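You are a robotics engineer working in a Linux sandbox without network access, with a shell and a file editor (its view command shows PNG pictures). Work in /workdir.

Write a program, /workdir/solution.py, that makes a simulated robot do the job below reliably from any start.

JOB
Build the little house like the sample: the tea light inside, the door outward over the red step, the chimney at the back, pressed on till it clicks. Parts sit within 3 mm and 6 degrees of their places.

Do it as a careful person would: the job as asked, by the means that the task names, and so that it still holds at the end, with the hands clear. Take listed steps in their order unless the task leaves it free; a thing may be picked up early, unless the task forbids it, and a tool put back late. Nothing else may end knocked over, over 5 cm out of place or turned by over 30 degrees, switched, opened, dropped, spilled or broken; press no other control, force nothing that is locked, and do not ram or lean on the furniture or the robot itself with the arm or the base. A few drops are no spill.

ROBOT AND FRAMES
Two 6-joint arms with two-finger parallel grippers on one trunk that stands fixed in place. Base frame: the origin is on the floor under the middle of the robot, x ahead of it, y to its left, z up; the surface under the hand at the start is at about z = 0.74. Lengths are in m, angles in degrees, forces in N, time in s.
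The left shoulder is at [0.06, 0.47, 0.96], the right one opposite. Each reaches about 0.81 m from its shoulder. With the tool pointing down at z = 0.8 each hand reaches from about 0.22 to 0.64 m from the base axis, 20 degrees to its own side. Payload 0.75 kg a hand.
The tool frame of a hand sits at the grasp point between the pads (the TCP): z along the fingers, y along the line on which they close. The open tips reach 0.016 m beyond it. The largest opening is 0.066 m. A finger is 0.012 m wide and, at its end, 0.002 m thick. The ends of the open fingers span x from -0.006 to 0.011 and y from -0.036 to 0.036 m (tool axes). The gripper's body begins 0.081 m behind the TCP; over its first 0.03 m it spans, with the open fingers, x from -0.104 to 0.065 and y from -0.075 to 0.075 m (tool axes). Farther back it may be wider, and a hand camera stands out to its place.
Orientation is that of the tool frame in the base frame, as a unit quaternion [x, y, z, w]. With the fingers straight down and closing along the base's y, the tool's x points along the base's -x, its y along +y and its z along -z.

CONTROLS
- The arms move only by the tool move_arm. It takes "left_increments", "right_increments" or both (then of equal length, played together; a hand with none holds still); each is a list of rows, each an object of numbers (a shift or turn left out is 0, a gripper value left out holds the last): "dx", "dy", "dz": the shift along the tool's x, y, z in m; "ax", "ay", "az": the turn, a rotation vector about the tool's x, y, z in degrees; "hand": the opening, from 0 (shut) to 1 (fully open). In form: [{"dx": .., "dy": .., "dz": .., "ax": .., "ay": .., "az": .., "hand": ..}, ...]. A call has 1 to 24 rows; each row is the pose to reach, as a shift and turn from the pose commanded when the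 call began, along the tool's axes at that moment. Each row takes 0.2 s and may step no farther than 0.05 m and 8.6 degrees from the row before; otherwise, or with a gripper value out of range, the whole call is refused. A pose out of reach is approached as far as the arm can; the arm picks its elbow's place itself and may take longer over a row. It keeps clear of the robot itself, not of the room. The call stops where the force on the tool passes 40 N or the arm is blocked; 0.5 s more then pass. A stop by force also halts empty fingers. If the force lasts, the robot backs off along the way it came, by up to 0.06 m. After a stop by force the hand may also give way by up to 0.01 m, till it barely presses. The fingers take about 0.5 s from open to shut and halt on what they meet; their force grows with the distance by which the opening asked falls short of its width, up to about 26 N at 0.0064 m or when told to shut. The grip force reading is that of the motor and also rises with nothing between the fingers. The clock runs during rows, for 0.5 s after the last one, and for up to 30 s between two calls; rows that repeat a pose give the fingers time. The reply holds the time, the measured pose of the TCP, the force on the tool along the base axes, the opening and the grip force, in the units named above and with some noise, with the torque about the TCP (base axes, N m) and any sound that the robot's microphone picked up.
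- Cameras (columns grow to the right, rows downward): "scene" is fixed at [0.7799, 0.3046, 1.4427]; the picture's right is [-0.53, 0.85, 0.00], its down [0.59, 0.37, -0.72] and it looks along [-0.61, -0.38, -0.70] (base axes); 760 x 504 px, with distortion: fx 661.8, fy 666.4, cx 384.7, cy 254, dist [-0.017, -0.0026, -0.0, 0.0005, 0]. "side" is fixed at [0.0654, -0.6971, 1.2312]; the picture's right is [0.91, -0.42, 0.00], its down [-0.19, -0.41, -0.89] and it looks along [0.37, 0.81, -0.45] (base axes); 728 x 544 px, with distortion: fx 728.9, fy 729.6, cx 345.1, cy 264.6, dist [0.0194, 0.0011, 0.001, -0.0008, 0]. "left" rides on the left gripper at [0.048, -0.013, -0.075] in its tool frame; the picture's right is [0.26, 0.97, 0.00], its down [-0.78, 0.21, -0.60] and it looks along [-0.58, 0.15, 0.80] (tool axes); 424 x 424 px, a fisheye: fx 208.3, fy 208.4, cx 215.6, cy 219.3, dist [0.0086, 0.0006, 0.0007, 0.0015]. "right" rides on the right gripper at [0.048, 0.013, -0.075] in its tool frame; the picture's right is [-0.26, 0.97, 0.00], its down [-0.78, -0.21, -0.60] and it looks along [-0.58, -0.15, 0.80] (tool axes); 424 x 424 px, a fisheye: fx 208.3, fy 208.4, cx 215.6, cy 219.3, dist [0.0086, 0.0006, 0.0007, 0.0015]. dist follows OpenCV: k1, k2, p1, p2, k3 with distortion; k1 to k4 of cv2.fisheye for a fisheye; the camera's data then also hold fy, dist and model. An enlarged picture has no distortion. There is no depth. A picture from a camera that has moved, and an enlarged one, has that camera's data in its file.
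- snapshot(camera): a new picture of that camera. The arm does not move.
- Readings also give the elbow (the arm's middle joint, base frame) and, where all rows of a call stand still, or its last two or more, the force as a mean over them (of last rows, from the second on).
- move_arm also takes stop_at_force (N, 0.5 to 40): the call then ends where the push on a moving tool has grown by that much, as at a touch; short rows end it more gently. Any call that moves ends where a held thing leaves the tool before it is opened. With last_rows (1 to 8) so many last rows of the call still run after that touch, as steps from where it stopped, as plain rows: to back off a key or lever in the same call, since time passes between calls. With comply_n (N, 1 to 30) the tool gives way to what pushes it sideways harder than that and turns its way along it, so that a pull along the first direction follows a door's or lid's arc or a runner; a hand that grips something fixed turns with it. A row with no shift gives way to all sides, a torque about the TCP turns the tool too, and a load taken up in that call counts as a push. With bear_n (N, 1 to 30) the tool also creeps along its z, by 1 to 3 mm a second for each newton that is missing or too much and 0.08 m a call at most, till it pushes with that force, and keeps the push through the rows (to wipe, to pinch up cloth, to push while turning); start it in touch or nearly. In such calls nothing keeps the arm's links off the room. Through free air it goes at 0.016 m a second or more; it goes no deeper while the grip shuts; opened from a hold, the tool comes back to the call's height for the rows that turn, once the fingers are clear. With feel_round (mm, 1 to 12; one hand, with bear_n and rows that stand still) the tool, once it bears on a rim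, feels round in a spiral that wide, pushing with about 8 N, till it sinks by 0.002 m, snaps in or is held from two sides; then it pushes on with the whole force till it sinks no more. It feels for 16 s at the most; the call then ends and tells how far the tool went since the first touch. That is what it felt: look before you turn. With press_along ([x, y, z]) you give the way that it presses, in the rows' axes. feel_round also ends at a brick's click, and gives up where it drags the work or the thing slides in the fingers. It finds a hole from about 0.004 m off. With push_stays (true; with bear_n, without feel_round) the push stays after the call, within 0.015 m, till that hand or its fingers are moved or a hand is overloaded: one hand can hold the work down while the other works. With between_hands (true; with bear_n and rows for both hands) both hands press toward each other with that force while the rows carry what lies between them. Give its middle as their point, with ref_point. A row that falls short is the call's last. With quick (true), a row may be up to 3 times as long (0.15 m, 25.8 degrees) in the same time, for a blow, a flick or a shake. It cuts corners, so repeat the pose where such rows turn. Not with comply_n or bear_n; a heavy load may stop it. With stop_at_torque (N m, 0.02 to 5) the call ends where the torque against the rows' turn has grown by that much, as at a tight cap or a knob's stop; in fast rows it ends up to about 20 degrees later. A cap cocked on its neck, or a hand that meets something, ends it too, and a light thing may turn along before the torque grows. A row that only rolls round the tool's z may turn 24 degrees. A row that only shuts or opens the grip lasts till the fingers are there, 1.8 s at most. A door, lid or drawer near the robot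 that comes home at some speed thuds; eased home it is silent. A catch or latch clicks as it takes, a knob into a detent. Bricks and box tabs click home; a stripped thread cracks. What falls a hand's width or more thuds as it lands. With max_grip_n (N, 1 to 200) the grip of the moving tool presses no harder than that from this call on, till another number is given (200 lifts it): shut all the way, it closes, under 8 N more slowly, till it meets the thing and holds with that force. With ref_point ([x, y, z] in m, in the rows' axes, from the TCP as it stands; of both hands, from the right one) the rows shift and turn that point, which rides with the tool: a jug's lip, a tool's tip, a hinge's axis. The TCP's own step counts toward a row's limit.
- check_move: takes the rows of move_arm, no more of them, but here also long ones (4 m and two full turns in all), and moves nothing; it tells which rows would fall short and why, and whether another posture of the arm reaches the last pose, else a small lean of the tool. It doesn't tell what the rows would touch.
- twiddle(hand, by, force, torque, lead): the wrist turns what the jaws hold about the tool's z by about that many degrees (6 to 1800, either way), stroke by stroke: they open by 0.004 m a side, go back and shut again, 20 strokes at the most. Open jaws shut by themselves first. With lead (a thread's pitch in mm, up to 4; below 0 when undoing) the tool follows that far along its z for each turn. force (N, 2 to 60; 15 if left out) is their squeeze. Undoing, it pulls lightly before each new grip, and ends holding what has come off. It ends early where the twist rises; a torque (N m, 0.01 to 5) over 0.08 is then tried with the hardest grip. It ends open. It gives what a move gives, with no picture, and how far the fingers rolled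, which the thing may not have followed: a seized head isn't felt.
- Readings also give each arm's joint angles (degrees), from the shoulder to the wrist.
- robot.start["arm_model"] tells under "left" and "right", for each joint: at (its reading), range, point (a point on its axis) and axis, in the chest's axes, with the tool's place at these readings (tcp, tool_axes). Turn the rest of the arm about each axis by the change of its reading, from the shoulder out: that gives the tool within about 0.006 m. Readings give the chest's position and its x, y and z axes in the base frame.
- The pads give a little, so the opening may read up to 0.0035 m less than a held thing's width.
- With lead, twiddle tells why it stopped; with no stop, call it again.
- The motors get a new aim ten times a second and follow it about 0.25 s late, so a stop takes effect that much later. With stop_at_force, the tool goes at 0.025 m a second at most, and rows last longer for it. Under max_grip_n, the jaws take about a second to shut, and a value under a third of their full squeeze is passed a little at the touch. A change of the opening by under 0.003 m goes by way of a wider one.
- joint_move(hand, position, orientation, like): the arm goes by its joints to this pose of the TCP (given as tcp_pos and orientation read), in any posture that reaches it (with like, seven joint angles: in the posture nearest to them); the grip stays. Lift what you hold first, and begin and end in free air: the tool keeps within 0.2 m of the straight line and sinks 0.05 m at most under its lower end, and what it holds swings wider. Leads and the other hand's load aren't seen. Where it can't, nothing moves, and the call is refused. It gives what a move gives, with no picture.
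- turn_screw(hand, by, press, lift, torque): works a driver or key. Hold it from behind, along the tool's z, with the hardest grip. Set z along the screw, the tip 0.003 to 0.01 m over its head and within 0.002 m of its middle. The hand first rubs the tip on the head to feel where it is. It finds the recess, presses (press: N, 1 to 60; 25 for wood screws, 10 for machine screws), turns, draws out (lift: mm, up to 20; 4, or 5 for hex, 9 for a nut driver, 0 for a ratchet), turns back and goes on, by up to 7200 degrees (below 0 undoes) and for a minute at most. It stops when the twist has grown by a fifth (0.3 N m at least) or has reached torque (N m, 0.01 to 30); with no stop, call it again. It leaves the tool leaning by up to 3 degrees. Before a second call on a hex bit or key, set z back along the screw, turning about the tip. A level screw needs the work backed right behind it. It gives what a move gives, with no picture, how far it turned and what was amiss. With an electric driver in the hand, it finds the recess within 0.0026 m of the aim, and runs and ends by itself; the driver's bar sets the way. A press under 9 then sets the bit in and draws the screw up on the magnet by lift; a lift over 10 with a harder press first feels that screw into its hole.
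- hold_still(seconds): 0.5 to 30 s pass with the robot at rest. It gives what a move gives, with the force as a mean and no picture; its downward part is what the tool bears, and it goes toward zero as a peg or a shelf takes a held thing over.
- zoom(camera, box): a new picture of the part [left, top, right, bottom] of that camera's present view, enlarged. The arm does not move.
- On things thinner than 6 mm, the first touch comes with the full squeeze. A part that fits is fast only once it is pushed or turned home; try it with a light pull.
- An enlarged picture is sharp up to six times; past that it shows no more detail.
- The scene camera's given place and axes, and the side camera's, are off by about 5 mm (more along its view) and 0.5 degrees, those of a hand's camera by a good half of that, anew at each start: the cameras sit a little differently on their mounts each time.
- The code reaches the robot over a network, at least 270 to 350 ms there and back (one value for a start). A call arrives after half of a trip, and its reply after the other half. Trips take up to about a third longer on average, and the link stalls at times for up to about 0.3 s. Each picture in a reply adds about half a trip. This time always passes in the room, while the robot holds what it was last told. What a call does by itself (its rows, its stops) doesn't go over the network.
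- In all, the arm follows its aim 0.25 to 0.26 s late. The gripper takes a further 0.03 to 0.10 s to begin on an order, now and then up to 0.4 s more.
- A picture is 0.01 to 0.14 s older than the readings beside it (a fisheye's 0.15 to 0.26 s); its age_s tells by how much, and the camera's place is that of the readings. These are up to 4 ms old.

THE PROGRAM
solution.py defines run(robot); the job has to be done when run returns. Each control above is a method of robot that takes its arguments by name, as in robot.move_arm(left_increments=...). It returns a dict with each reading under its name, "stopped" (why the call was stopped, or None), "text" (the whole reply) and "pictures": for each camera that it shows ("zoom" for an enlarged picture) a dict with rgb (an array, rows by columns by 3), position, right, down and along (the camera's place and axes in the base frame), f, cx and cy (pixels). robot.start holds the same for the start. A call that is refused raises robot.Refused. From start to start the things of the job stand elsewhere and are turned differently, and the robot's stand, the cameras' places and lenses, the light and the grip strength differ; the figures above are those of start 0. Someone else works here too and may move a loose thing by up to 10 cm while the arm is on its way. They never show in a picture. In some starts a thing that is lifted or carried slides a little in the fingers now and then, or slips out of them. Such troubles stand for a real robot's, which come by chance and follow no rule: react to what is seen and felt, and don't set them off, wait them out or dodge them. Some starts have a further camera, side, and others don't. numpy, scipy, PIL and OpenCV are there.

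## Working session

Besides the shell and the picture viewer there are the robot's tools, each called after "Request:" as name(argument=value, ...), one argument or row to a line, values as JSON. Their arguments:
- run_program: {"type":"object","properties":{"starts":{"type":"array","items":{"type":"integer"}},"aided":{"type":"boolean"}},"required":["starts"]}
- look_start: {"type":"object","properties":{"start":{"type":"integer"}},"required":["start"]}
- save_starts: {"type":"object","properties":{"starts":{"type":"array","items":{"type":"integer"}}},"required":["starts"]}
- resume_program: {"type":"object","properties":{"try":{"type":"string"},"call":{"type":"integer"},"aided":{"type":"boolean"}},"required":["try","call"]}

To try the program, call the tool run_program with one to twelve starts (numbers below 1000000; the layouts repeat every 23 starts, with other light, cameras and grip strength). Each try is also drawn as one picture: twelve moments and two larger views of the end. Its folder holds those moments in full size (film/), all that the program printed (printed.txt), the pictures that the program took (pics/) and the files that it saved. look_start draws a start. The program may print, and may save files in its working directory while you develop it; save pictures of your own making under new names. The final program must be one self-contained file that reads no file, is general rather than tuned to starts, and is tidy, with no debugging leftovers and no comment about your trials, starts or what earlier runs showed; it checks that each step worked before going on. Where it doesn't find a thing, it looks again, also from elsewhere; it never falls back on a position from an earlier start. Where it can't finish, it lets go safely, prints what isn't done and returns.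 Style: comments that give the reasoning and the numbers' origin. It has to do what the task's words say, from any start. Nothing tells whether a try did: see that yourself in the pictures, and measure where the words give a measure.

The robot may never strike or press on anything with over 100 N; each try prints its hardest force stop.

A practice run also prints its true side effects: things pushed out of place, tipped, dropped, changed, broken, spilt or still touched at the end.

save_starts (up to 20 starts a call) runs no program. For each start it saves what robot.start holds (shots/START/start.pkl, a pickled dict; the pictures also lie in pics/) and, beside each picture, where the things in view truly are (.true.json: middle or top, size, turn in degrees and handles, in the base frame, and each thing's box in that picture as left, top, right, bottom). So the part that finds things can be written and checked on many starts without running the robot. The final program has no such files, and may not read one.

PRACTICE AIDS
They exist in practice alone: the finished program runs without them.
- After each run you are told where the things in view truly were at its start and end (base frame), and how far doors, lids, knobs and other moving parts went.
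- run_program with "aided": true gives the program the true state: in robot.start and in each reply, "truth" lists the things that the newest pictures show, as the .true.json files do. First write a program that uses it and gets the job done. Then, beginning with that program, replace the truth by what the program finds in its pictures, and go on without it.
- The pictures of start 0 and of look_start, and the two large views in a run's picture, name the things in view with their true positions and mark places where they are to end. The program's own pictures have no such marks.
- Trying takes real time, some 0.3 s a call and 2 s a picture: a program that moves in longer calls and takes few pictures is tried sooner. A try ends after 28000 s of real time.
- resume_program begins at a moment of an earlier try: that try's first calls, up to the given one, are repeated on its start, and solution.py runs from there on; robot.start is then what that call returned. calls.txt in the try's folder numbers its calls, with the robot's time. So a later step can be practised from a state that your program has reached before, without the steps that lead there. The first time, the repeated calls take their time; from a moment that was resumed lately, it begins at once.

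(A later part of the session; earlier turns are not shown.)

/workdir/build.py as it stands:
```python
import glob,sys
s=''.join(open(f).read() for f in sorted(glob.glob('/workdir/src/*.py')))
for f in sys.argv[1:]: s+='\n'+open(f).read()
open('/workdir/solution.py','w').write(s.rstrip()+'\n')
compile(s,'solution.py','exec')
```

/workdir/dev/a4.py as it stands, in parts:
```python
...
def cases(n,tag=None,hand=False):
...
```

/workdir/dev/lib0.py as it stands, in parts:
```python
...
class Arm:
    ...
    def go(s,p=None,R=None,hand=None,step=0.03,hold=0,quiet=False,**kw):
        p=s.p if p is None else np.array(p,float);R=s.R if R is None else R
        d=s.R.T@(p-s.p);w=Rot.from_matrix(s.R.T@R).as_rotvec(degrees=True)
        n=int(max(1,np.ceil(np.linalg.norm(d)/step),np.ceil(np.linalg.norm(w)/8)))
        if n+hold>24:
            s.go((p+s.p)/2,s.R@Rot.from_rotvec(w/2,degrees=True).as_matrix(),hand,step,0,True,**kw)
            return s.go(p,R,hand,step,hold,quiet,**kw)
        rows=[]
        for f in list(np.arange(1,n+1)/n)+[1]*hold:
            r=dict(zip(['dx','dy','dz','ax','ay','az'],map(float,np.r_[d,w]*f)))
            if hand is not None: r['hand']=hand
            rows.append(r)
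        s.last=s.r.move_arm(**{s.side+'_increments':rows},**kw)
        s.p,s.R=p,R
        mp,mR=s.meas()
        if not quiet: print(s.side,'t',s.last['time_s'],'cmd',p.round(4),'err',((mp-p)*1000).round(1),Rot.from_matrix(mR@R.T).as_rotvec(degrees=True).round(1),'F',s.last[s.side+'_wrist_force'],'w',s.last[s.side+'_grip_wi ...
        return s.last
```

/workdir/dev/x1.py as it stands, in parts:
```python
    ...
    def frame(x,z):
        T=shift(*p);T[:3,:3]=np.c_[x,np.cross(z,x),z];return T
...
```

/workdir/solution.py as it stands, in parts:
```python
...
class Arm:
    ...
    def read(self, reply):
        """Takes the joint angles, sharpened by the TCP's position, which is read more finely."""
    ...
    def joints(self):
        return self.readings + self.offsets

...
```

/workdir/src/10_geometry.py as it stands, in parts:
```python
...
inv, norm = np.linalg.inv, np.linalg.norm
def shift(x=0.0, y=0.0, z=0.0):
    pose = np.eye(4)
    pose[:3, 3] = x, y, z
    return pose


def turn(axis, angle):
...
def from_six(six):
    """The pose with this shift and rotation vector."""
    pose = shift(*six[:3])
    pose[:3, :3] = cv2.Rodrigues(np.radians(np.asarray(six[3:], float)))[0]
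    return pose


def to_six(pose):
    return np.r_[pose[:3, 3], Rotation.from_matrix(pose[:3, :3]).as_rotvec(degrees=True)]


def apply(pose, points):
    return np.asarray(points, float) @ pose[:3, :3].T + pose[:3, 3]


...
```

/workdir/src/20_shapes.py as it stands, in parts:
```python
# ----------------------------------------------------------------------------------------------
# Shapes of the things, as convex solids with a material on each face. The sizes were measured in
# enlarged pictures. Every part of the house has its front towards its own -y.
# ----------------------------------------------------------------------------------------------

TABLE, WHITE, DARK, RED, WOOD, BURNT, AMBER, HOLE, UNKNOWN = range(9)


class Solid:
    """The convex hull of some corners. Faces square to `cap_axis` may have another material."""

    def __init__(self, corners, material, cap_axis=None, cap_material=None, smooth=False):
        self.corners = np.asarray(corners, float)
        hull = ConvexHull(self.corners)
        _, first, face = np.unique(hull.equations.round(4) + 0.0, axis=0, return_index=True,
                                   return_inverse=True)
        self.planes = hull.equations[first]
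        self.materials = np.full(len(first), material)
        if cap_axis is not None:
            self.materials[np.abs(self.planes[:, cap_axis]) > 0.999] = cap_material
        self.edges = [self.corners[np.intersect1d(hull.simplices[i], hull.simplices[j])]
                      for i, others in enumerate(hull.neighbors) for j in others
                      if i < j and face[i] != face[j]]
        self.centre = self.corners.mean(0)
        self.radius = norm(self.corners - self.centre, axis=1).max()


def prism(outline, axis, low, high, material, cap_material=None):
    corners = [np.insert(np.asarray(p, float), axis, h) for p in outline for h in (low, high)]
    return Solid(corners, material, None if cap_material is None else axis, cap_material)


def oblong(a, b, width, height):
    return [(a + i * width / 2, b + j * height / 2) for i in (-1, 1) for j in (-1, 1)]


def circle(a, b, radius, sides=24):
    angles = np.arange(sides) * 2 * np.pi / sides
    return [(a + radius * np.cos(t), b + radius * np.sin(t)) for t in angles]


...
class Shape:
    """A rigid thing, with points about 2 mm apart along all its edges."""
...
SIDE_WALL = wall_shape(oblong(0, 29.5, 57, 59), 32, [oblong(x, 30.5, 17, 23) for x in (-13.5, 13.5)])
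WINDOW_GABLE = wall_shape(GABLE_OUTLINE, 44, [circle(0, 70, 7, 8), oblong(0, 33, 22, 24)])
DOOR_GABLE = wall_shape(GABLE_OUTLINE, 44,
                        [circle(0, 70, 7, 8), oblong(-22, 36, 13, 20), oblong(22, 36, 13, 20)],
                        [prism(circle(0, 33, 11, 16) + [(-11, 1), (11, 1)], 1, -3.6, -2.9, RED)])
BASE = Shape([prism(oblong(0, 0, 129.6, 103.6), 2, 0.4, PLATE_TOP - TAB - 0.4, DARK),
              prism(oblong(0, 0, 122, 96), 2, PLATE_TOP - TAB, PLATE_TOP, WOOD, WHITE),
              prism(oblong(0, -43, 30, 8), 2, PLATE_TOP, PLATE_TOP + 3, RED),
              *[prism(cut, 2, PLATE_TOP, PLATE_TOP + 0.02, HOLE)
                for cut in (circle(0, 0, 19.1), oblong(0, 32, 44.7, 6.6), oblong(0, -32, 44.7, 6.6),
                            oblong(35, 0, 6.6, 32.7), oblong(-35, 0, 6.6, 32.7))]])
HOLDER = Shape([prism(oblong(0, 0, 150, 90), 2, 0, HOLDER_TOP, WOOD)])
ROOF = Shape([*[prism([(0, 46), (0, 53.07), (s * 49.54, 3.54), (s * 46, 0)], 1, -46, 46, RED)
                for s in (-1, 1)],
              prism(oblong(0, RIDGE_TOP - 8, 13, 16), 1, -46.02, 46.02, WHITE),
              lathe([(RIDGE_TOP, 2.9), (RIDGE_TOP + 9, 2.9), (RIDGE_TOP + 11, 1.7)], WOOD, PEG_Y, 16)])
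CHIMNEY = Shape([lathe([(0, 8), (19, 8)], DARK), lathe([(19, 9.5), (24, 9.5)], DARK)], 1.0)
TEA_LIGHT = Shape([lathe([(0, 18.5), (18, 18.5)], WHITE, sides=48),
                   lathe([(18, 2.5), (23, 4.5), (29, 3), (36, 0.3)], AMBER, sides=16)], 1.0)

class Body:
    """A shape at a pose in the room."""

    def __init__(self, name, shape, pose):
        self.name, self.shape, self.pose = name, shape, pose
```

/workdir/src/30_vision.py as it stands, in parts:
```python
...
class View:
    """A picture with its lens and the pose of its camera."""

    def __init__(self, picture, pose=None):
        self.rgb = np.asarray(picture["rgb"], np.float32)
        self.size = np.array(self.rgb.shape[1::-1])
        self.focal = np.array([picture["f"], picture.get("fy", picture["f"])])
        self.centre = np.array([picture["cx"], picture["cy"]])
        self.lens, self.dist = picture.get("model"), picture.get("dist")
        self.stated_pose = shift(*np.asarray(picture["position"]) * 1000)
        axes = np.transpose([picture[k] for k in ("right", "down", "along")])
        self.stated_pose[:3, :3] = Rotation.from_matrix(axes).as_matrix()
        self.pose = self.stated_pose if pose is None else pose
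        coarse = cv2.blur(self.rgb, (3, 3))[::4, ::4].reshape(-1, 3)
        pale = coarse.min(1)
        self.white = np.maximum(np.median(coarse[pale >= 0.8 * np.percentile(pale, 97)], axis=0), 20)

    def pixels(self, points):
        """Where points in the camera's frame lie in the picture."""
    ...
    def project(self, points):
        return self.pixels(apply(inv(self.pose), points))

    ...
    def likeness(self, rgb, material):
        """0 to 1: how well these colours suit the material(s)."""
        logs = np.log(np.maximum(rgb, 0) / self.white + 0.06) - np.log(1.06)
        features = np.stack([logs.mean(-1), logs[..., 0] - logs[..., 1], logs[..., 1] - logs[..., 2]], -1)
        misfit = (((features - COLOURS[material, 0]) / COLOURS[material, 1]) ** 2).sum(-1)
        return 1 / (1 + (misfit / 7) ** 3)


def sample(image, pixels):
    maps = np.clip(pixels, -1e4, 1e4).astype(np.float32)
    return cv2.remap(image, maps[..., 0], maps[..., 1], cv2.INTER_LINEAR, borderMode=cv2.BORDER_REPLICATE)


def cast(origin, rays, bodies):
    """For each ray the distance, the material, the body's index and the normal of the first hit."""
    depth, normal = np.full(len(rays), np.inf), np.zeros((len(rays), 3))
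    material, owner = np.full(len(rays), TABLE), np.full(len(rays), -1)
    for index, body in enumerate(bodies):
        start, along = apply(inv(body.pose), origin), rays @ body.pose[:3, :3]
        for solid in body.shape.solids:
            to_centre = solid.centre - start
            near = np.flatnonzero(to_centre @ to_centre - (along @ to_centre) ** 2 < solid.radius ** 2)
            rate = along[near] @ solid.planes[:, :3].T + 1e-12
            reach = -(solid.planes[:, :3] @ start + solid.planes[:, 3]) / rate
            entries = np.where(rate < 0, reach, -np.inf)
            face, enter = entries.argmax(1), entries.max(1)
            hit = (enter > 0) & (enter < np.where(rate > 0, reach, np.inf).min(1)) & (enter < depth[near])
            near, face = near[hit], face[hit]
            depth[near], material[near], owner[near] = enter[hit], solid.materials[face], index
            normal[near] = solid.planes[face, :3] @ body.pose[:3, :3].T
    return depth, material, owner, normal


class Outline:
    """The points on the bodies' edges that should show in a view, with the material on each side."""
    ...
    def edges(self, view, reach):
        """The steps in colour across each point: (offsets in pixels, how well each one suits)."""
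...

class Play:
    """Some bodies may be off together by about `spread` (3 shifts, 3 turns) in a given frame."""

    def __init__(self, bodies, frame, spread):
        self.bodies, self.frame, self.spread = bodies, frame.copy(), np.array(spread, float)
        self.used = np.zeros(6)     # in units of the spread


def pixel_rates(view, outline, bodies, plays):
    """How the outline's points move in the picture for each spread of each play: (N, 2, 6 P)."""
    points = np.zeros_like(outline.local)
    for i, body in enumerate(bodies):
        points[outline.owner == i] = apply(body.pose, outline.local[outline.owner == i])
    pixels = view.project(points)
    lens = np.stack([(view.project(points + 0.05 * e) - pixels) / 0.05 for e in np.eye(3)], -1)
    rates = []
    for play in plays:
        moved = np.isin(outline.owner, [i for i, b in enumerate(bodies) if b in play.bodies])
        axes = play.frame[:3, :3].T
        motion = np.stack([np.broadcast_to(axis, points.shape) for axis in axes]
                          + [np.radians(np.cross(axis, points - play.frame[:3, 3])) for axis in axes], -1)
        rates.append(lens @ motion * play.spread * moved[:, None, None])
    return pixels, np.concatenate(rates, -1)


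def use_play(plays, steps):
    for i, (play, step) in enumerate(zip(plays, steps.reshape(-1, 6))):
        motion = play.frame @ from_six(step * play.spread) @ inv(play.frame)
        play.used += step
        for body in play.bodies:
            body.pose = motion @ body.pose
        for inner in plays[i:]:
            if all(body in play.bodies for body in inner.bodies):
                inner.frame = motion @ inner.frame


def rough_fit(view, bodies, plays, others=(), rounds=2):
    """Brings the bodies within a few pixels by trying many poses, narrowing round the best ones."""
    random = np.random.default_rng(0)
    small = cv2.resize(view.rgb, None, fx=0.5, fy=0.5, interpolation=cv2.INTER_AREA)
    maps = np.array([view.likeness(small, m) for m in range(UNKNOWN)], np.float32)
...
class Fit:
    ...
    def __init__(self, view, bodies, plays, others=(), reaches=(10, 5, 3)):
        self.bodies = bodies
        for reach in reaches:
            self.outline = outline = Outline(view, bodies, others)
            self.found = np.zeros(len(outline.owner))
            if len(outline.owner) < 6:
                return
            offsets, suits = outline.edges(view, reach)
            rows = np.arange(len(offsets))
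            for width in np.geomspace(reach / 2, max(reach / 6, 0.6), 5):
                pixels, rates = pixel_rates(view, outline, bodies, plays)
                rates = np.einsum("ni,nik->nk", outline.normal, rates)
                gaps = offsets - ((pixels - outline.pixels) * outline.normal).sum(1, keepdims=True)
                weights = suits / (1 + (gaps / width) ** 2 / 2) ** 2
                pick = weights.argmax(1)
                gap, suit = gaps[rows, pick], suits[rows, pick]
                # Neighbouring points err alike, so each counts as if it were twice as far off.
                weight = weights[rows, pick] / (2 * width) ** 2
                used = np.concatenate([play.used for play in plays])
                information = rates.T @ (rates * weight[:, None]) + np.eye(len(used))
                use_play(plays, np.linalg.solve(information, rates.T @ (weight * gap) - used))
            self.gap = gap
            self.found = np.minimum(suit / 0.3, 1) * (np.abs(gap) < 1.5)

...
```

```bash
cd /workdir && python3 - <<'E'
s=open('src/10_geometry.py').read()
s=s.replace('''def apply(pose, points):''','''def carry(pose):
    """The matrix that rewrites a small motion in this pose's frame for the outer frame."""
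    matrix = np.zeros((6, 6))
    matrix[:3, :3] = matrix[3:, 3:] = pose[:3, :3]
    x, y, z = np.radians(pose[:3, 3])
    matrix[:3, 3:] = np.array([[0, -z, y], [z, 0, -x], [-y, x, 0]]) @ pose[:3, :3]
    return matrix


def apply(pose, points):''')
open('src/10_geometry.py','w').write(s)

s=open('src/20_shapes.py').read()
s=s[:s.index('class Body')].replace(', smooth=False','')
open('src/20_shapes.py','w').write(s)

open('src/25_world.py','w').write('''# ----------------------------------------------------------------------------------------------
# What is known about the room. Arms, cameras and things form a tree of poses, and one Kalman
# filter holds the doubt about all of them. So a picture of the base also corrects the arm that
# took it, and a picture of the fingers corrects the camera's mount.
# ----------------------------------------------------------------------------------------------

EXACT = np.zeros(6)


class World:
    def __init__(self):
        self.nodes, self.doubt = [], np.zeros((0, 0))

    def state(self):
        return [node.local for node in self.nodes], self.doubt.copy()

    def restore(self, state):
        for node, local in zip(self.nodes, state[0]):
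            node.local = local
        self.doubt = state[1].copy()

    def bodies(self):
        return [node for node in self.nodes if isinstance(node, Body) and node.known]


class Node:
    """A pose relative to a parent (or the room). Its error is a small motion in its own frame."""

    def __init__(self, world, parent=None, local=np.eye(4), spread=EXACT):
        self.world, self.parent, self.local = world, parent, local
        self.block = slice(len(world.doubt), len(world.doubt) + 6)
        world.nodes.append(self)
        world.doubt = np.pad(world.doubt, (0, 6))
        self.loosen(spread)

    @property
    def pose(self):
        return self.parent.pose @ self.local if self.parent else self.local

    def own_rates(self):
        return np.eye(6)

    def nudge(self, error):
        self.local = self.local @ from_six(error)

    def rates(self, frame):
        """How this node moves, in the given frame, with each of the world's errors."""
        rates = self.parent.rates(frame) if self.parent else np.zeros((6, len(self.world.doubt)))
        rates[:, self.block] = carry(inv(frame) @ self.pose) @ self.own_rates()
        return rates

    def loosen(self, spread, pivot=None, keep=1.0):
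        """Adds doubt: shifts and turns in the pivot's frame. `keep` scales the doubt that was there."""
        root = np.diag(spread) if pivot is None else carry(inv(self.pose) @ pivot) * spread
        doubt = self.world.doubt
        doubt[self.block] *= keep
        doubt[:, self.block] *= keep
        doubt[self.block, self.block] += root @ root.T

    def put(self, pose, spread, parent=None, pivot=None):
        self.parent, self.local = parent, inv(parent.pose) @ pose if parent else pose
        self.loosen(spread, pivot, keep=0.0)


class Body(Node):
    """A node with a shape. It counts in pictures and as an obstacle once its place is known."""

    def __init__(self, world, name, shape, parent=None):
        super().__init__(world, parent)
        self.name, self.shape, self.known = name, shape, parent is not None

    @property
    def middle(self):
        return apply(self.pose, self.shape.middle)


''')

s=open('src/30_vision.py').read()
s=s.replace('''    for index, body in enumerate(bodies):
        start, along = apply(inv(body.pose), origin), rays @ body.pose[:3, :3]
''','''    for index, body in enumerate(bodies):
        pose = body.pose
        start, along = apply(inv(pose), origin), rays @ pose[:3, :3]
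''').replace("@ body.pose[:3, :3].T\n    return depth","@ pose[:3, :3].T\n    return depth")
s=s.replace('''            rate = along[near]''','''            if not len(near):
                continue
            rate = along[near]''')
s=s.replace("def __init__(self, picture, pose=None):","def __init__(self, picture, camera=None):")
s=s.replace("        self.pose = self.stated_pose if pose is None else pose\n","        self.camera, self.pose = camera, camera.pose if camera else self.stated_pose\n")
s=s[:s.index('class Play')]+'''class Play:
    """The ways in which some bodies may be off relative to a view's camera, each of unit spread."""

    def __init__(self, view, bodies):
        self.view, self.bodies, self.world = view, bodies, bodies[0].world
        self.others = [body for body in self.world.bodies() if body not in bodies]
        relative = np.vstack([body.rates(body.pose) - view.camera.rates(body.pose) for body in bodies])
        sizes, ways = np.linalg.eigh(relative @ self.world.doubt @ relative.T)
        ways, sizes = ways[:, sizes > 1e-6], np.sqrt(sizes[sizes > 1e-6])
        self.motions = (ways * sizes).reshape(len(bodies), 6, -1)
        self.errors = self.world.doubt @ relative.T @ (ways / sizes)
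        self.used = np.zeros(len(sizes))

    def pixel_rates(self, outline):
        """The outline's pixels now, and how they move with each way: (N, 2) and (N, 2, ways)."""
        points, rates = np.zeros_like(outline.local), np.zeros((len(outline.local), 3, len(self.used)))
        for i, (body, motion) in enumerate(zip(self.bodies, self.motions)):
            mine, pose = outline.owner == i, body.pose
            turned = np.cross(np.radians(motion[3:].T), outline.local[mine, None]).transpose(0, 2, 1)
            points[mine], rates[mine] = apply(pose, outline.local[mine]), pose[:3, :3] @ (motion[:3] + turned)
        pixels = self.view.project(points)
        lens = np.stack([(self.view.project(points + 0.05 * e) - pixels) / 0.05 for e in np.eye(3)], -1)
        return pixels, lens @ rates

    def use(self, step):
        self.used = self.used + step
        errors = self.errors @ step
        for node in self.world.nodes:
            if errors[node.block].any():
                node.nudge(errors[node.block])
        self.view.pose = self.view.camera.pose

    def narrow(self, information):
        self.world.doubt -= self.errors @ (np.eye(len(self.used)) - inv(information)) @ self.errors.T


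def rough_fit(play):
    """Brings the bodies within a few pixels by trying many poses, narrowing round the best ones."""
    random = np.random.default_rng(0)
    for narrowing in range(2):
        outline = Outline(play.view, play.bodies, play.others)
        chosen = random.permutation(np.flatnonzero(outline.materials.max(1, initial=0) > WHITE))[:160]
        if len(chosen) < 8:
            return
        pixels, rates = (x[chosen] for x in play.pixel_rates(outline))
        (a, b), normal = outline.materials[chosen].T, outline.normal[chosen]
        rates = rates.reshape(-1, len(play.used))
        _, sizes, ways = np.linalg.svd(rates, full_matrices=False)
        ways = ways[sizes > 2.5 * np.sqrt(len(chosen))]     # the rest is within the fine fit's reach
        if not len(ways):
            return
        rates, used = rates @ ways.T, ways @ play.used
        mean, root = np.zeros(len(ways)), np.eye(len(ways)) * 1.2 * 0.4 ** narrowing
        for count in (3000, 1000, 600, 600, 600, 600):
            blur = int(np.clip(np.sqrt(((rates @ root) ** 2).sum() / len(chosen)) / 7, 1, 4)) * 0.6
            soft = play.view.material_maps(blur)
            tries = mean + random.normal(size=(count, len(mean))) @ root.T
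            tries[0] = mean
            places = (pixels + (tries @ rates.T).reshape(count, -1, 2)) / 2
            sides = []
            for side, this, that in ((-1, a, b), (1, b, a)):
                at = places + side * (blur + 0.5) * normal + 0.25
                x, y = (np.clip(at[..., k], 0, soft.shape[2 - k] - 1).astype(int) for k in (0, 1))
                sides.append(np.maximum(soft[this, y, x] - 0.5 * soft[that, y, x], 0))
            score = np.sqrt(sides[0] * sides[1]).mean(1) - 0.002 * ((tries + used) ** 2).sum(1)
            best = tries[np.argsort(-score)[:25]]
            weights = np.geomspace(1, 0.1, len(best))
            mean = np.average(best, axis=0, weights=weights)
            root = np.linalg.cholesky(np.cov(best.T, aweights=weights) + 0.03 * root @ root.T)
        play.use(mean @ ways)


class Fit:
    """Corrects the world until the bodies' edges lie on the picture's.

    `share` tells how many of the expected edge points were found, `count` their number.
    """

    def __init__(self, view, bodies, reaches=(10, 5, 3)):
        self.play = play = Play(view, bodies)
        self.share = self.count = 0.0
        self.shares = dict.fromkeys(bodies, 0.0)
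        rough_fit(play)
        for reach in reaches:
            self.outline = outline = Outline(view, bodies, play.others)
            self.found = np.zeros(len(outline.owner))
            if len(outline.owner) < 6:
                return
            offsets, suits = outline.edges(view, reach)
            rows = np.arange(len(offsets))
            for width in np.geomspace(reach / 2, max(reach / 6, 0.6), 5):
                pixels, rates = play.pixel_rates(outline)
                rates = np.einsum("ni,nik->nk", outline.normal, rates)
                gaps = offsets - ((pixels - outline.pixels) * outline.normal).sum(1, keepdims=True)
                weights = suits / (1 + (gaps / width) ** 2 / 2) ** 2
                pick = weights.argmax(1)
                gap, suit = gaps[rows, pick], suits[rows, pick]
                # Neighbouring points err alike, so each counts as if it were twice as far off.
                weight = weights[rows, pick] / (2 * width) ** 2
                information = rates.T @ (rates * weight[:, None]) + np.eye(len(play.used))
                play.use(np.linalg.solve(information, rates.T @ (weight * gap) - play.used))
        play.narrow(information)
        self.found = np.minimum(suit / 0.3, 1) * (np.abs(gap) < 1.5)
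        self.share, self.count = self.found.mean(), self.found.sum()
        for i, body in enumerate(bodies):
            self.shares[body] = self.found[outline.owner == i].sum() / max((outline.owner == i).sum(), 12)


'''
s=s.replace('''        return 1 / (1 + (misfit / 7) ** 3)
''','''        return 1 / (1 + (misfit / 7) ** 3)

    def material_maps(self, blur):
        """Each material's likeness over the picture at half size, blurred by so many pixels."""
        if not self.maps:
            small = cv2.resize(self.rgb, None, fx=0.5, fy=0.5, interpolation=cv2.INTER_AREA)
            self.maps[0] = self.likeness(small, np.arange(UNKNOWN)[:, None, None]).astype(np.float32)
        if blur not in self.maps:
            self.maps[blur] = np.array([cv2.GaussianBlur(m, None, blur) for m in self.maps[0]])
        return self.maps[blur]
''').replace('''axis=0), 20)
''','''axis=0), 20)
        self.maps = {}
''')
open('src/30_vision.py','w').write(s)
E
cat > src/40_arm.py <<'E'
# ----------------------------------------------------------------------------------------------
# The arms.
# ----------------------------------------------------------------------------------------------

DOWN = turn("y", 180)                           # fingers down, closing along y
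UPPER_ARM, UPPER_ARM_BEND = 305.85, 11.227      # link sizes, from the robot's arm model
FOREARM, HAND = 300.0, 199.8
OPENING = 66.0
# Friction holds each joint until its aim leads by about this much (measured by slow sweeps).
FRICTION = np.array([0.24, 0.65, 0.48, 0.13, 0.10, 0.40])
# What fixed offsets of the joints leave unexplained of the hand's true pose; it goes with posture.
POSTURE_ERROR = np.array([0.8, 0.8, 0.8, 0.35, 0.35, 0.35])


class Joints(Node):
    """An arm's chain of joints. Here `local` and the error are the offsets of their readings."""

    def __init__(self, world, side):
        super().__init__(world, local=np.zeros(6), spread=(1.0, 1.0, 1.0, 2.2, 2.2, 2.2))
        self.sign = -1 if side == "left" else 1
        self.shoulder = np.array([60.0, -470.0 * self.sign, 960.0])
        self.readings = np.zeros(6)

    def elbow(self, joints):
        """The forearm's frame: at the elbow, with z towards the wrist."""
        return (shift(*self.shoulder) @ turn("z", self.sign * joints[0]) @ turn("y", joints[1] + UPPER_ARM_BEND)
                @ shift(z=UPPER_ARM) @ turn("y", joints[2] - UPPER_ARM_BEND))

    def forward(self, joints):
        return (self.elbow(joints) @ shift(z=FOREARM) @ turn("z", self.sign * joints[3]) @ turn("y", joints[4])
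                @ turn("z", self.sign * joints[5]) @ shift(z=HAND))

    def inverse(self, pose):
        """Joint angles (elbow up) for a pose or an array of poses; a straight arm if too far."""
        wrist = pose[..., :3, 3] - HAND * pose[..., :3, 2] - self.shoulder
        x, y, z = np.moveaxis(wrist, -1, 0)
        span = np.clip(norm(wrist, axis=-1), 50, UPPER_ARM + FOREARM - 0.01)
        waist = np.arctan2(y, x)
        upper = np.arctan2(np.hypot(x, y), z) - np.arccos(
            (UPPER_ARM ** 2 + span ** 2 - FOREARM ** 2) / (2 * UPPER_ARM * span))
        bend = np.arccos((span ** 2 - UPPER_ARM ** 2 - FOREARM ** 2) / (2 * UPPER_ARM * FOREARM))
        cw, sw, cf, sf = np.cos(waist), np.sin(waist), np.cos(upper + bend), np.sin(upper + bend)
        forearm = np.array([[cw * cf, sw * cf, -sf], [-sw, cw, 0 * cw], [cw * sf, sw * sf, cf]])
        m = np.moveaxis(forearm, (0, 1), (-2, -1)) @ pose[..., :3, :3]
        angles = np.stack([self.sign * waist, upper, bend, self.sign * np.arctan2(m[..., 1, 2], m[..., 0, 2]),
                           np.arccos(np.clip(m[..., 2, 2], -1, 1)),
                           self.sign * np.arctan2(m[..., 2, 1], -m[..., 2, 0])], -1)
        return np.degrees(angles) + (0, -UPPER_ARM_BEND, UPPER_ARM_BEND, 0, 0, 0)

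    def jacobian(self, joints):
        """The tool's motion in its own frame for one degree of each joint."""
        back = inv(self.forward(joints))
        return np.transpose([to_six(back @ self.forward(joints + 0.01 * e)) for e in np.eye(6)]) / 0.01

    @property
    def pose(self):
        return self.forward(self.readings + self.local)

    def own_rates(self):
        return self.jacobian(self.readings + self.local)

    def nudge(self, error):
        self.local = self.local + error


E
cat > dev/dv.py <<'E'
import glob,pickle,time,sys,json
for _f in sorted(glob.glob('/workdir/src/*.py')): exec(compile(open(_f).read(),_f,'exec'))
exec(open('/workdir/dev/draw.py').read())
def sheet(ims,cols=3,W=640,out='/workdir/dev/m.png'):
    ims=[cv2.resize(i,(W,int(i.shape[0]*W/i.shape[1])),interpolation=cv2.INTER_AREA) for i in ims];H=max(i.shape[0] for i in ims)
    m=np.zeros((H*((len(ims)+cols-1)//cols),W*cols,3),'u1')
    for k,i in enumerate(ims): m[k//cols*H:k//cols*H+i.shape[0],k%cols*W:k%cols*W+W]=i
    cv2.imwrite(out,m[...,::-1])
def start(n): return pickle.load(open(f'/workdir/shots/{n}/start.pkl','rb'))
def layout(n):
    d={}
    for f in sorted(glob.glob(f'/workdir/shots/{n}/pics/*.true.json')):
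        for t in json.load(open(f))['things']: d[(t['name'],tuple(t.get('centre',t.get('top',[0]))))]=t
    return list(d.values())
def tcp(o,side):
    T=shift(*np.array(o[side+'_tcp_pos'])*1000);T[:3,:3]=Rotation.from_quat(o[side+'_orientation']).as_matrix();return T
E
cat > dev/draw.py <<'E'
np.set_printoptions(linewidth=200,suppress=True,precision=2)
def draw(view,fits=(),k=1.5,text=''):
    im=cv2.resize(view.rgb.astype('u1'),None,fx=k,fy=k,interpolation=cv2.INTER_CUBIC)
    for fit in fits:
        for i,p in enumerate(fit.outline.pixels):
            c=(0,255,0) if fit.found[i]>.5 else (255,0,255)
            x,y=((p+.5)*k-.5).round().astype(int)
            im[max(y,0):y+1+(k>=1.5),max(x,0):x+1+(k>=1.5)]=c
    for j,t in enumerate(text.split('\n')):
        cv2.putText(im,t,(3,16+18*j),0,.55,(0,0,0),3);cv2.putText(im,t,(3,16+18*j),0,.55,(255,255,0),1)
    return im
SH={'house base':BASE,'battery tea light':TEA_LIGHT,'door gable':DOOR_GABLE,'window gable':WINDOW_GABLE,'side wall':SIDE_WALL,'house roof':ROOF,'chimney':CHIMNEY,'parts holder':HOLDER,'finished house':BASE}
def true_pose(t): return shift(*np.array(t['centre'][:2])*1000,t['foot_top_z'][0]*1000+(8 if t['name'].split()[-1] in('wall','gable') else 0))@turn('z',t['yaw'])
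E
cat > dev/dims.py <<'E'
def bary(shape,spacing):
    W=[];n=len(shape.corners);o=0
    for s in shape.solids:
        for a,b in s.edges:
            ia=o+norm(s.corners-a,axis=1).argmin();ib=o+norm(s.corners-b,axis=1).argmin()
            c=max(1,int(norm(b-a)/spacing))
            for i in range(c):
                w=np.zeros(n);w[ia]=1-(i+.5)/c;w[ib]=(i+.5)/c;W.append(w)
        o+=len(s.corners)
    return np.array(W)
def fitdims(make,par,cases,spacing=2,its=(8,6,4,3,3),prior=1.0,show=None):
    """make(**par)-> list of shapes; cases: functions -> (view, bodies)"""
    from scipy.spatial import cKDTree
    keys=list(par)
    for reach in its:
        shs=make(**par);Ws=[bary(s,spacing) for s in shs];trees=[cKDTree(s.points) for s in shs]
        dP=[[W@(s2.corners-s.corners)/.01 for W,s,s2 in zip(Ws,shs,make(**{**par,k:par[k]+.01}))] for k in keys]
        H=np.eye(len(keys))/prior**2;g=np.zeros(len(keys));rs=[];sup=[];out=[]
        for case in cases:
            v,bs=case(shs);f=Fit(v,bs);pl=f.play;o=Outline(v,bs,pl.others);sup.append(f.share);out.append((v,f,bs))
            if len(o.owner)<10 or f.share<.25: continue
            off,su=o.edges(v,reach);w=su/(1+(off/(reach/2))**2/2)**2;pk=w.argmax(1);r=np.arange(len(pk));gap=off[r,pk];w=w[r,pk]
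            px,rates=pl.pixel_rates(o);A=np.einsum('ni,nik->nk',o.normal,rates);J=np.zeros((len(px),len(keys)))
            for i,b in enumerate(bs):
                if b.shape not in shs: continue
                j=shs.index(b.shape);m=o.owner==i;ix=trees[j].query(o.local[m])[1]
                J[m]=np.stack([((v.project(apply(b.pose,o.local[m]+.01*d[j][ix]))-px[m])*o.normal[m]).sum(1)/.01 for d in dP],1)
            Ai=inv(A.T@(A*w[:,None])+np.eye(A.shape[1]));JA=J.T@(A*w[:,None])
            H+=J.T@(J*w[:,None])-JA@Ai@JA.T;g+=J.T@(w*gap)-JA@Ai@(A.T@(w*gap)-pl.used);rs.append(np.sqrt((w*gap**2).sum()/w.sum()))
        d=np.linalg.solve(H,g)
        for k,x in zip(keys,d): par[k]+=x
    sd=np.sqrt(np.diag(inv(H)))
    print('rms',np.mean(rs).round(2),'sup',np.mean(sup).round(2),' '.join(f'{k}={par[k]:.2f}({s:.2f})' for k,s in zip(keys,sd)))
    return out
E
cat > dev/b1.py <<'E'
exec(open('/workdir/dev/dv.py').read());exec(open('/workdir/dev/dims.py').read())
def make(xa=7.4,xb=-2.4,y0=0,t0=1.5,zt=16,xa1=21.5,xb1=-16.5,yi1=4.4,yo1=24):
    return [Shape([Solid([(x,s*y,zt) for x in(xa,xb) for y in(y0,y0+t0)]+[(x,s*y,zt-50) for x in(xa1,xb1) for y in(yi1,yo1)],DARK),
       Solid([(x,s*y,zt-48) for x in(-17,23) for y in(3.5,26)]+[(x,s*y,z) for x in(-26,33) for y in(4.5,28) for z in(zt-59,zt-80)],UNKNOWN)]) for s in(-1,1)]
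def case(pic,T,w):
    def f(shs):
        W=World();tool=Node(W);eye=Node(W,tool,inv(T)@View(pic).stated_pose,[2.5,2.5,4,.4,.4,.4]);bs=[Body(W,'f',s,tool) for s in shs]
        for b,s in zip(bs,(-1,1)): b.local=shift(y=s*w/2)
        return View(pic,eye),bs
    return f
log=pickle.load(open('runs/009_start18/log.pkl','rb'));cases=[]
for n,k,o in log:
    if 'right_tcp_pos' in o: T=tcp(o,'right')
    if k.get('_tag')=='fing': cases.append(case(o['pictures']['zoom'],T,k['_width']))
par=dict(xb=-2.4,y0=0,t0=1.5,xa1=21.5,xb1=-16.5,yo1=24)
out=fitdims(make,par,cases[:3])
for v,f,bs in out: print(to_six(v.pose))
sheet([draw(v,[f]) for v,f,bs in out],3,636)
E
python3 dev/b1.py
```

```text
rms 0.14 sup 1.0 xb=-2.58(0.23) y0=-0.08(0.21) t0=1.66(0.37) xa1=17.66(0.37) xb1=-19.33(0.44) yo1=22.57(0.91)
[ 45.09  14.73 -74.75 -26.   -33.39 100.68]
[ 44.54  14.66 -74.34 -25.81 -33.23 100.75]
[ 44.39  14.92 -73.96 -25.66 -33.38 100.73]
```

View /workdir/dev/m.png

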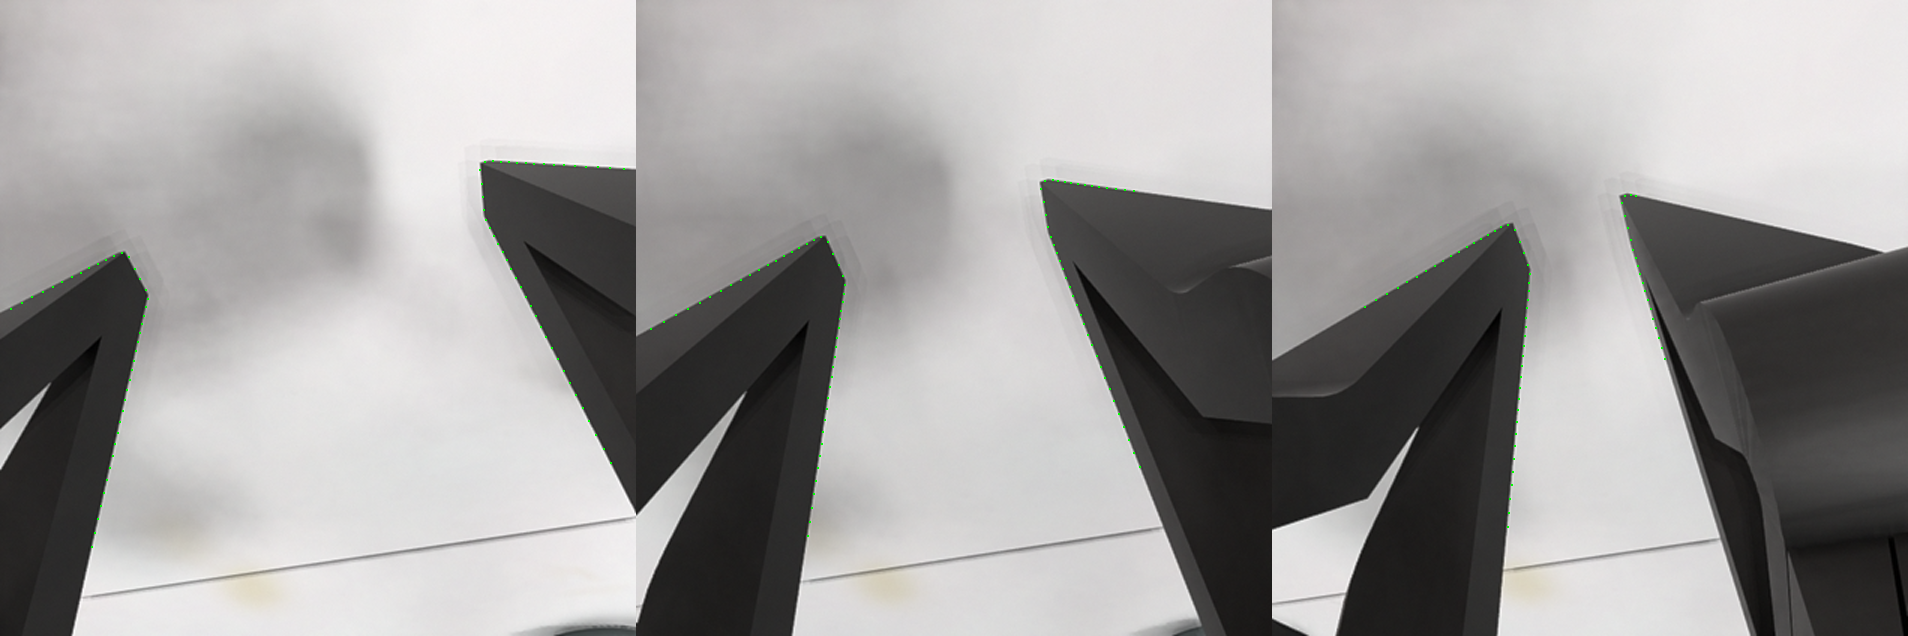

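```bash
cd /workdir && python3 - <<'E'
s=open('dev/b1.py').read()
exec(s[:s.index('par=dict')])
cs=cases[:3]
for n in range(40):
    st=start(n)
    for side in('left','right'): cs.append(case(st['pictures'][side],tcp(st,side),st[side+'_grip_width']*1000))
par=dict(xa=7.4,xb=-2.6,zt=16,y0=0,t0=1.6,xa1=17.7,xb1=-19.3,yo1=22.6,yi1=4.4)
out=fitdims(make,par,cs,its=(5,4,3,3))
D=np.array([to_six(v.pose@inv(c([*make(**par)])[0].pose)) for (v,f,bs),c in zip(out,cs) if f.share>.6]);print(len(D),D.mean(0),D.std(0))
D=np.array([to_six(inv(c([*make(**par)])[0].pose)@v.pose) for (v,f,bs),c in zip(out,cs) if f.share>.6]);print(len(D),D.mean(0),D.std(0))
print(np.sort([f.share for v,f,bs in out]))
print([to_six(c(make())[0].pose) for c in cs[3:7]])
E
```

```text
rms 0.19 sup 0.8 xa=8.61(0.32) xb=-1.24(0.36) zt=15.62(0.59) y0=-0.21(0.20) t0=1.59(0.16) xa1=18.87(0.34) xb1=-18.69(0.38) yo1=22.08(0.63) yi1=4.47(0.20)
83 [-0.06  0.48  0.08 -0.05  0.   -0.  ] [2.33 1.74 3.07 0.11 0.08 0.14]
83 [ 0.44 -0.03  0.08  0.    0.04  0.02] [1.57 1.85 3.36 0.09 0.09 0.16]
[0.6  0.61 0.61 0.62 0.63 0.66 0.66 0.69 0.7  0.7  0.71 0.71 0.71 0.72 0.72 0.72 0.72 0.72 0.73 0.73 0.73 0.74 0.74 0.75 0.76 0.76 0.77 0.77 0.77 0.77 0.78 0.78 0.78 0.78 0.78 0.79 0.79 0.79 0.79
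 0.79 0.8  0.8  0.8  0.8  0.81 0.81 0.81 0.81 0.82 0.83 0.83 0.83 0.83 0.83 0.84 0.84 0.84 0.84 0.84 0.84 0.85 0.85 0.86 0.86 0.87 0.87 0.88 0.89 0.9  0.9  0.91 0.91 0.91 0.92 0.92 0.94 0.94 0.95
 0.96 0.99 1.   1.   1.  ]
[array([ 49.09, -12.96, -74.06, -31.  , -23.87,  72.44]), array([ 47.78,  12.66, -75.89, -25.57, -33.2 , 100.87]), array([ 49.08, -12.21, -73.78, -31.24, -23.95,  72.54]), array([ 47.84,  12.09, -75.26, -25.95, -33.3 , 100.92])]
```

```bash
cd /workdir && python3 - <<'E'
s=open('src/20_shapes.py').read()
s=s.rstrip()+'''

# The robot's own parts, in the tool's frame. Only the fingers' ends are exact; the rest are
# envelopes that hide things in pictures and must keep clear of them.
TIP = np.array([3.5, 0.0, 15.8])
FINGERS = [Shape([Solid([(x, s * y, TIP[2]) for x in (-1.4, 8.5) for y in (-0.1, 1.5)]
                        + [(x, s * y, TIP[2] - 50) for x in (-18.7, 18.8) for y in (4.5, 22.3)], DARK),
                  Solid([(x, s * y, TIP[2] - 48) for x in (-19, 20) for y in (4, 22.5)]
                        + [(x, s * y, TIP[2] - back) for x in (-26, 31) for y in (4.5, 27.5) for back in (60, 90)],
                        UNKNOWN)]) for s in (-1, 1)]
PALM = Shape([prism(oblong(0, 0, 44, 152), 2, -112, -70, UNKNOWN),      # the fingers' rail
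              prism(oblong(45, 0, 42, 56), 2, -96, -62, UNKNOWN),       # the camera
              prism(oblong(-62, 0, 88, 50), 2, -150, -84, UNKNOWN),     # the mount on the other side
              prism(oblong(0, 0, 70, 70), 2, -235, -112, UNKNOWN)], 6.0)
LIMB = Shape([prism(oblong(0, 0, 60, 70), 2, -30, 330, UNKNOWN)], 20.0)


'''
open('src/20_shapes.py','w').write(s)
E
cat >> src/40_arm.py <<'E'
class Trouble(Exception):
    """A step did not work out as planned."""


class Arm(Node):
    """One arm. Poses are true poses of the tool; joint angles are as the motors read them."""

    def __init__(self, robot, world, side):
        self.robot, self.side, self.joints = robot, side, Joints(world, side)
        super().__init__(world, self.joints, spread=POSTURE_ERROR)
        self.fingers = [Body(world, "finger", shape, self) for shape in FINGERS]
        self.palm, self.forearm = Body(world, "hand", PALM, self), Body(world, "forearm", LIMB, self)
        self.parts = [*self.fingers, self.palm, self.forearm]
        self.held = None
        self.read(robot.start)
        self.goal = self.joints.readings
        self.aim = self.joints.forward(self.goal - self.sag(self.goal))
        self.lead = np.zeros(6)     # how far the aims run ahead of the goal
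        self.trim = np.zeros(6)     # how far the joints come to rest beyond aim and sag
        mount = inv(self.pose) @ View(robot.start["pictures"][side]).stated_pose
        self.eye = Node(world, self, mount, (2.2, 2.2, 4.0, 0.3, 0.3, 0.3))

    def forward(self, joints):
        return self.joints.forward(joints + self.joints.local) @ self.local

    def inverse(self, pose):
        return self.joints.inverse(pose @ inv(self.local)) - self.joints.local

    def margin(self, pose):
        """Degrees left to the nearest joint limit, straight elbow or straight wrist."""
        joints = self.inverse(pose)
        low, high = (-60, -60, 22, -170, 10, -175), (110, 70, 150, 170, 126, 175)
        return np.minimum(joints - low, high - joints).min(-1)

    @staticmethod
    def sag(joints):
        """How far gravity bends shoulder and elbow beyond their aims (fitted to readings)."""
        upper, fore = np.sin(np.radians([joints[1] + UPPER_ARM_BEND, joints[1] + joints[2]]))
        return np.array([0, 0.75 * upper + 0.1 * fore, 0.6 * fore, 0, 0, 0])

    def read(self, reply):
        """Takes the joint angles, sharpened by the TCP's position, which is read more finely."""
        joints = np.delete(reply[self.side + "_joint angles"], 2)
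        pose = self.joints.forward(joints)
        rates = self.joints.jacobian(joints)[:3]
        missing = apply(inv(pose), np.array(reply[self.side + "_tcp_pos"]) * 1000)
        joints = joints + rates.T @ np.linalg.solve(rates @ rates.T + 6 * np.eye(3), missing)
        keep = np.exp(-norm(joints - self.joints.readings) / 60)
        self.local = from_six(keep * to_six(self.local))
        self.loosen(POSTURE_ERROR * np.sqrt(1 - keep ** 2), keep=keep)
        self.joints.readings = joints
        self.width = reply[self.side + "_grip_width"] * 1000
        self.force = np.array(reply.get(self.side + "_mean force", reply[self.side + "_wrist_force"]))
        for finger, side in zip(self.fingers, (-1, 1)):
            finger.local = shift(y=side * self.width / 2)
        self.forearm.local = inv(pose) @ self.joints.elbow(joints)

    def send(self, aims, width=None, **options):
        """Plays joint aims, one a row. Rows count from the last aim, so that is kept track of."""
        for first in range(0, len(aims), 24):
            poses = [self.joints.forward(q - self.trim - self.sag(q)) for q in aims[first:first + 24]]
            steps = [to_six(inv(self.aim) @ pose) / (1e3, 1e3, 1e3, 1, 1, 1) for pose in poses]
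            rows = [dict(zip(("dx", "dy", "dz", "ax", "ay", "az"), step.tolist())) for step in steps]
            if width is not None:
                rows[0]["hand"] = float(np.clip(width / OPENING, 0, 1))
            reply = self.robot.move_arm(**{self.side + "_increments": rows}, **options)
            self.read(reply)
            self.aim = poses[-1]
            if reply["stopped"]:
                self.goal, self.trim, self.lead = self.joints.readings, np.zeros(6), np.zeros(6)
                self.aim = self.joints.forward(self.goal - self.sag(self.goal))
                raise Trouble(f"the {self.side} arm stopped: {reply['stopped']}")

    def follow(self, goals, width=None, **options):
        """Goes through joint goals, each joint's aim leading by its friction in the way it turns."""
        aims = []
        for goal in goals:
            self.lead = np.clip(self.lead + 6 * (goal - self.goal), -FRICTION, FRICTION)
            self.goal = goal
            aims.append(goal + self.lead)
        self.send(aims, width, **options)

    def line(self, start, end, step):
        """Joint goals along a straight line, at most `step` mm and 6.5 degrees apart."""
        six = to_six(inv(start) @ end)
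        count = int(max(norm(six[:3]) / step, norm(six[3:]) / 6.5)) + 1
        return [self.inverse(start @ from_six(six * (i + 1) / count)) for i in range(count)]

    def move(self, *poses, step=20.0, width=None, rest=1):
        """Straight lines through the poses; `rest` more rows let the arm come to a stand."""
        goals, start = [], self.forward(self.goal)
        for pose in poses:
            if self.margin(pose) < 0:
                raise Trouble(f"the {self.side} arm does not reach there")
            goals += self.line(start, pose, step)
            start = pose
        self.follow(goals + goals[-1:] * rest, width)

    def settle(self, rows=12):
        """A fading shake of the aims, mostly too small to move the joints, frees them from friction."""
        shake = FRICTION * (1.6, -1.5, 1.6, 3, 3, 1.8)
        self.lead = np.zeros(6)
        self.send([self.goal + shake * (-1) ** i * size for i, size in enumerate([*np.linspace(1, 0.45, rows - 1), 0])])
        self.trim += 0.7 * (self.joints.readings - self.goal)

    def grip(self, width, **options):
        self.send([self.goal + self.lead] * 2, width, **options)


E
cat > dev/rec.py <<'E'
import pickle as _pk, time as _tm, traceback as _tb
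class Rec:
    """Records every call."""
    def __init__(s,r): s._r=r;s.start=r.start;s.Refused=r.Refused;s.log=[('start',{},r.start)];s.last=r.start
    def __getattr__(s,n):
        def f(**k):
            o=getattr(s._r,n)(**k);s.log.append((n,k,o));s.last=o
            extra={a:b for a,b in o.items() if not a.startswith(('left','right','chest','text','pictures','truth','time_s','taken')) and 'times;' not in a and b is not None}
            if extra: print('   !',len(s.log)-1,n,extra)
            return o
        return f
    def note(s,**k): s.log[-1][1].update({'_'+a:b for a,b in k.items()})
    def save(s): _pk.dump(s.log,open('log.pkl','wb'))
E
cat > dev/x2.py <<'E'
def run(robot):
  robot=Rec(robot)
  try:
    W=World();R=Arm(robot,W,'right');L=Arm(robot,W,'left')
    R.move(shift(300,-330,1050)@DOWN,step=35)
    L.move(shift(420,0,900)@turn('z',-10)@turn('y',-20)@DOWN);L.settle();L.settle()
    for j,st in((4,.04),(3,.04),(0,.08),(1,.15),(2,.12)):
        q0=L.joints.readings.copy();o=[]
        for a in [*range(1,11),*range(9,-11,-1)]:
            L.send([L.goal+np.eye(6)[j]*a*st]);o.append(int(round((L.joints.readings-q0)[j]*100)))
        print(j,st,o);L.settle()
  finally: robot.save()
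E
python3 build.py dev/draw.py dev/rec.py dev/x2.py
```

```text
(no output)
```

Request:
run_program(
  starts=[8],
  aided=true,
)

```text
start 8: the program ran to its end; ended at 190 s after 159 calls; force stops 0; side effects: none; picture: runs/010_start8/film.png
truly, at the start (base frame, m): house base middle [0.453, -0.005, 0.754], turned -175.0 degrees; battery tea light middle [0.285, -0.006, 0.758], turned -63.0 degrees; door gable middle [0.365, 0.167, 0.801], turned -17.0 degrees; window gable middle [0.386, 0.24, 0.801], turned -17.0 degrees; side wall middle [0.376, 0.204, 0.782], turned -17.0 degrees; side wall middle [0.354, 0.131, 0.782], turned -17.0 degrees; house roof middle [0.327, -0.132, 0.777], turned -90.0 degrees; chimney middle [0.344, 0.029, 0.752], turned 91.0 degrees; parts holder middle [0.37, 0.185, 0.748], turned -107.0 degrees; sample card middle [0.299, -0.265, 0.752], turned -90.0 degrees; finished house middle [0.415, -0.294, 0.823], turned -76.0 degrees; blue rag middle [0.589, 0.266, 0.743], its own corners [[0.507, 0.336, 0.743], [0.519, 0.189, 0.743], [0.665, 0.197, 0.746], [0.654, 0.344, 0.743]], 100% lying open
truly, at the end (base frame, m): house base middle [0.453, -0.005, 0.754], turned -175.0 degrees; battery tea light middle [0.285, -0.006, 0.758], turned -63.0 degrees; door gable middle [0.365, 0.167, 0.801], turned -17.0 degrees; window gable middle [0.386, 0.24, 0.801], turned -17.0 degrees; side wall middle [0.376, 0.204, 0.782], turned -17.0 degrees; side wall middle [0.354, 0.131, 0.782], turned -17.0 degrees; house roof middle [0.327, -0.132, 0.777], turned -90.0 degrees; chimney middle [0.344, 0.029, 0.752], turned 91.0 degrees; parts holder middle [0.37, 0.185, 0.748], turned -107.0 degrees;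 finished house middle [0.415, -0.294, 0.823], turned -76.0 degrees; staff middle [0.425, -0.487, 0.817], turned -90.0 degrees; sample card middle [0.299, -0.265, 0.752], turned -90.0 degrees; toy drum middle [0.34, -0.5, 0.752], turned -90.0 degrees; hat bobble middle [0.28, -0.5, 0.749], turned -90.0 degrees; blue rag middle [0.589, 0.266, 0.743], its own corners [[0.507, 0.336, 0.743], [0.519, 0.189, 0.743], [0.665, 0.197, 0.746], [0.654, 0.344, 0.743]], 100% lying open; nutcracker arm middle [0.425, -0.535, 0.78], turned -90.0 degrees
4 0.04 [4, 0, -2, -1, -1, -1, 0, -1, 83, 86, 84, 83, 64, 64, 63, 66, 61, 52, 53, 61, 29, 21, 22, 22, 30, 11, -4, 4, 4, 4]
3 0.04 [0, 0, 0, 0, 0, 0, 20, 21, 20, 20, 21, 21, 21, 20, 21, 20, 21, 21, 21, 21, 20, 20, 20, 19, 19, -41, -50, -50, -50, -50]
0 0.08 [-1, 4, 6, 21, 23, 40, 45, 48, 62, 67, 68, 68, 70, 70, 68, 68, 69, 57, 40, 38, 15, 11, 2, -1, -4, -8, -10, -27, -28, -31]
1 0.15 [-1, -1, 0, 4, 10, 14, 28, 30, 98, 102, 102, 105, 107, 108, 107, 105, 105, 106, 104, 97, 99, 93, 69, 66, 33, 16, 9, 4, -30, -32]
2 0.12 [0, 2, 3, 26, 29, 32, 68, 69, 90, 115, 120, 108, 87, 26, 40, 41, 38, 11, 2, -30, -40, -43, -51, -61, -105, -118, -124, -124, -152, -162]
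```

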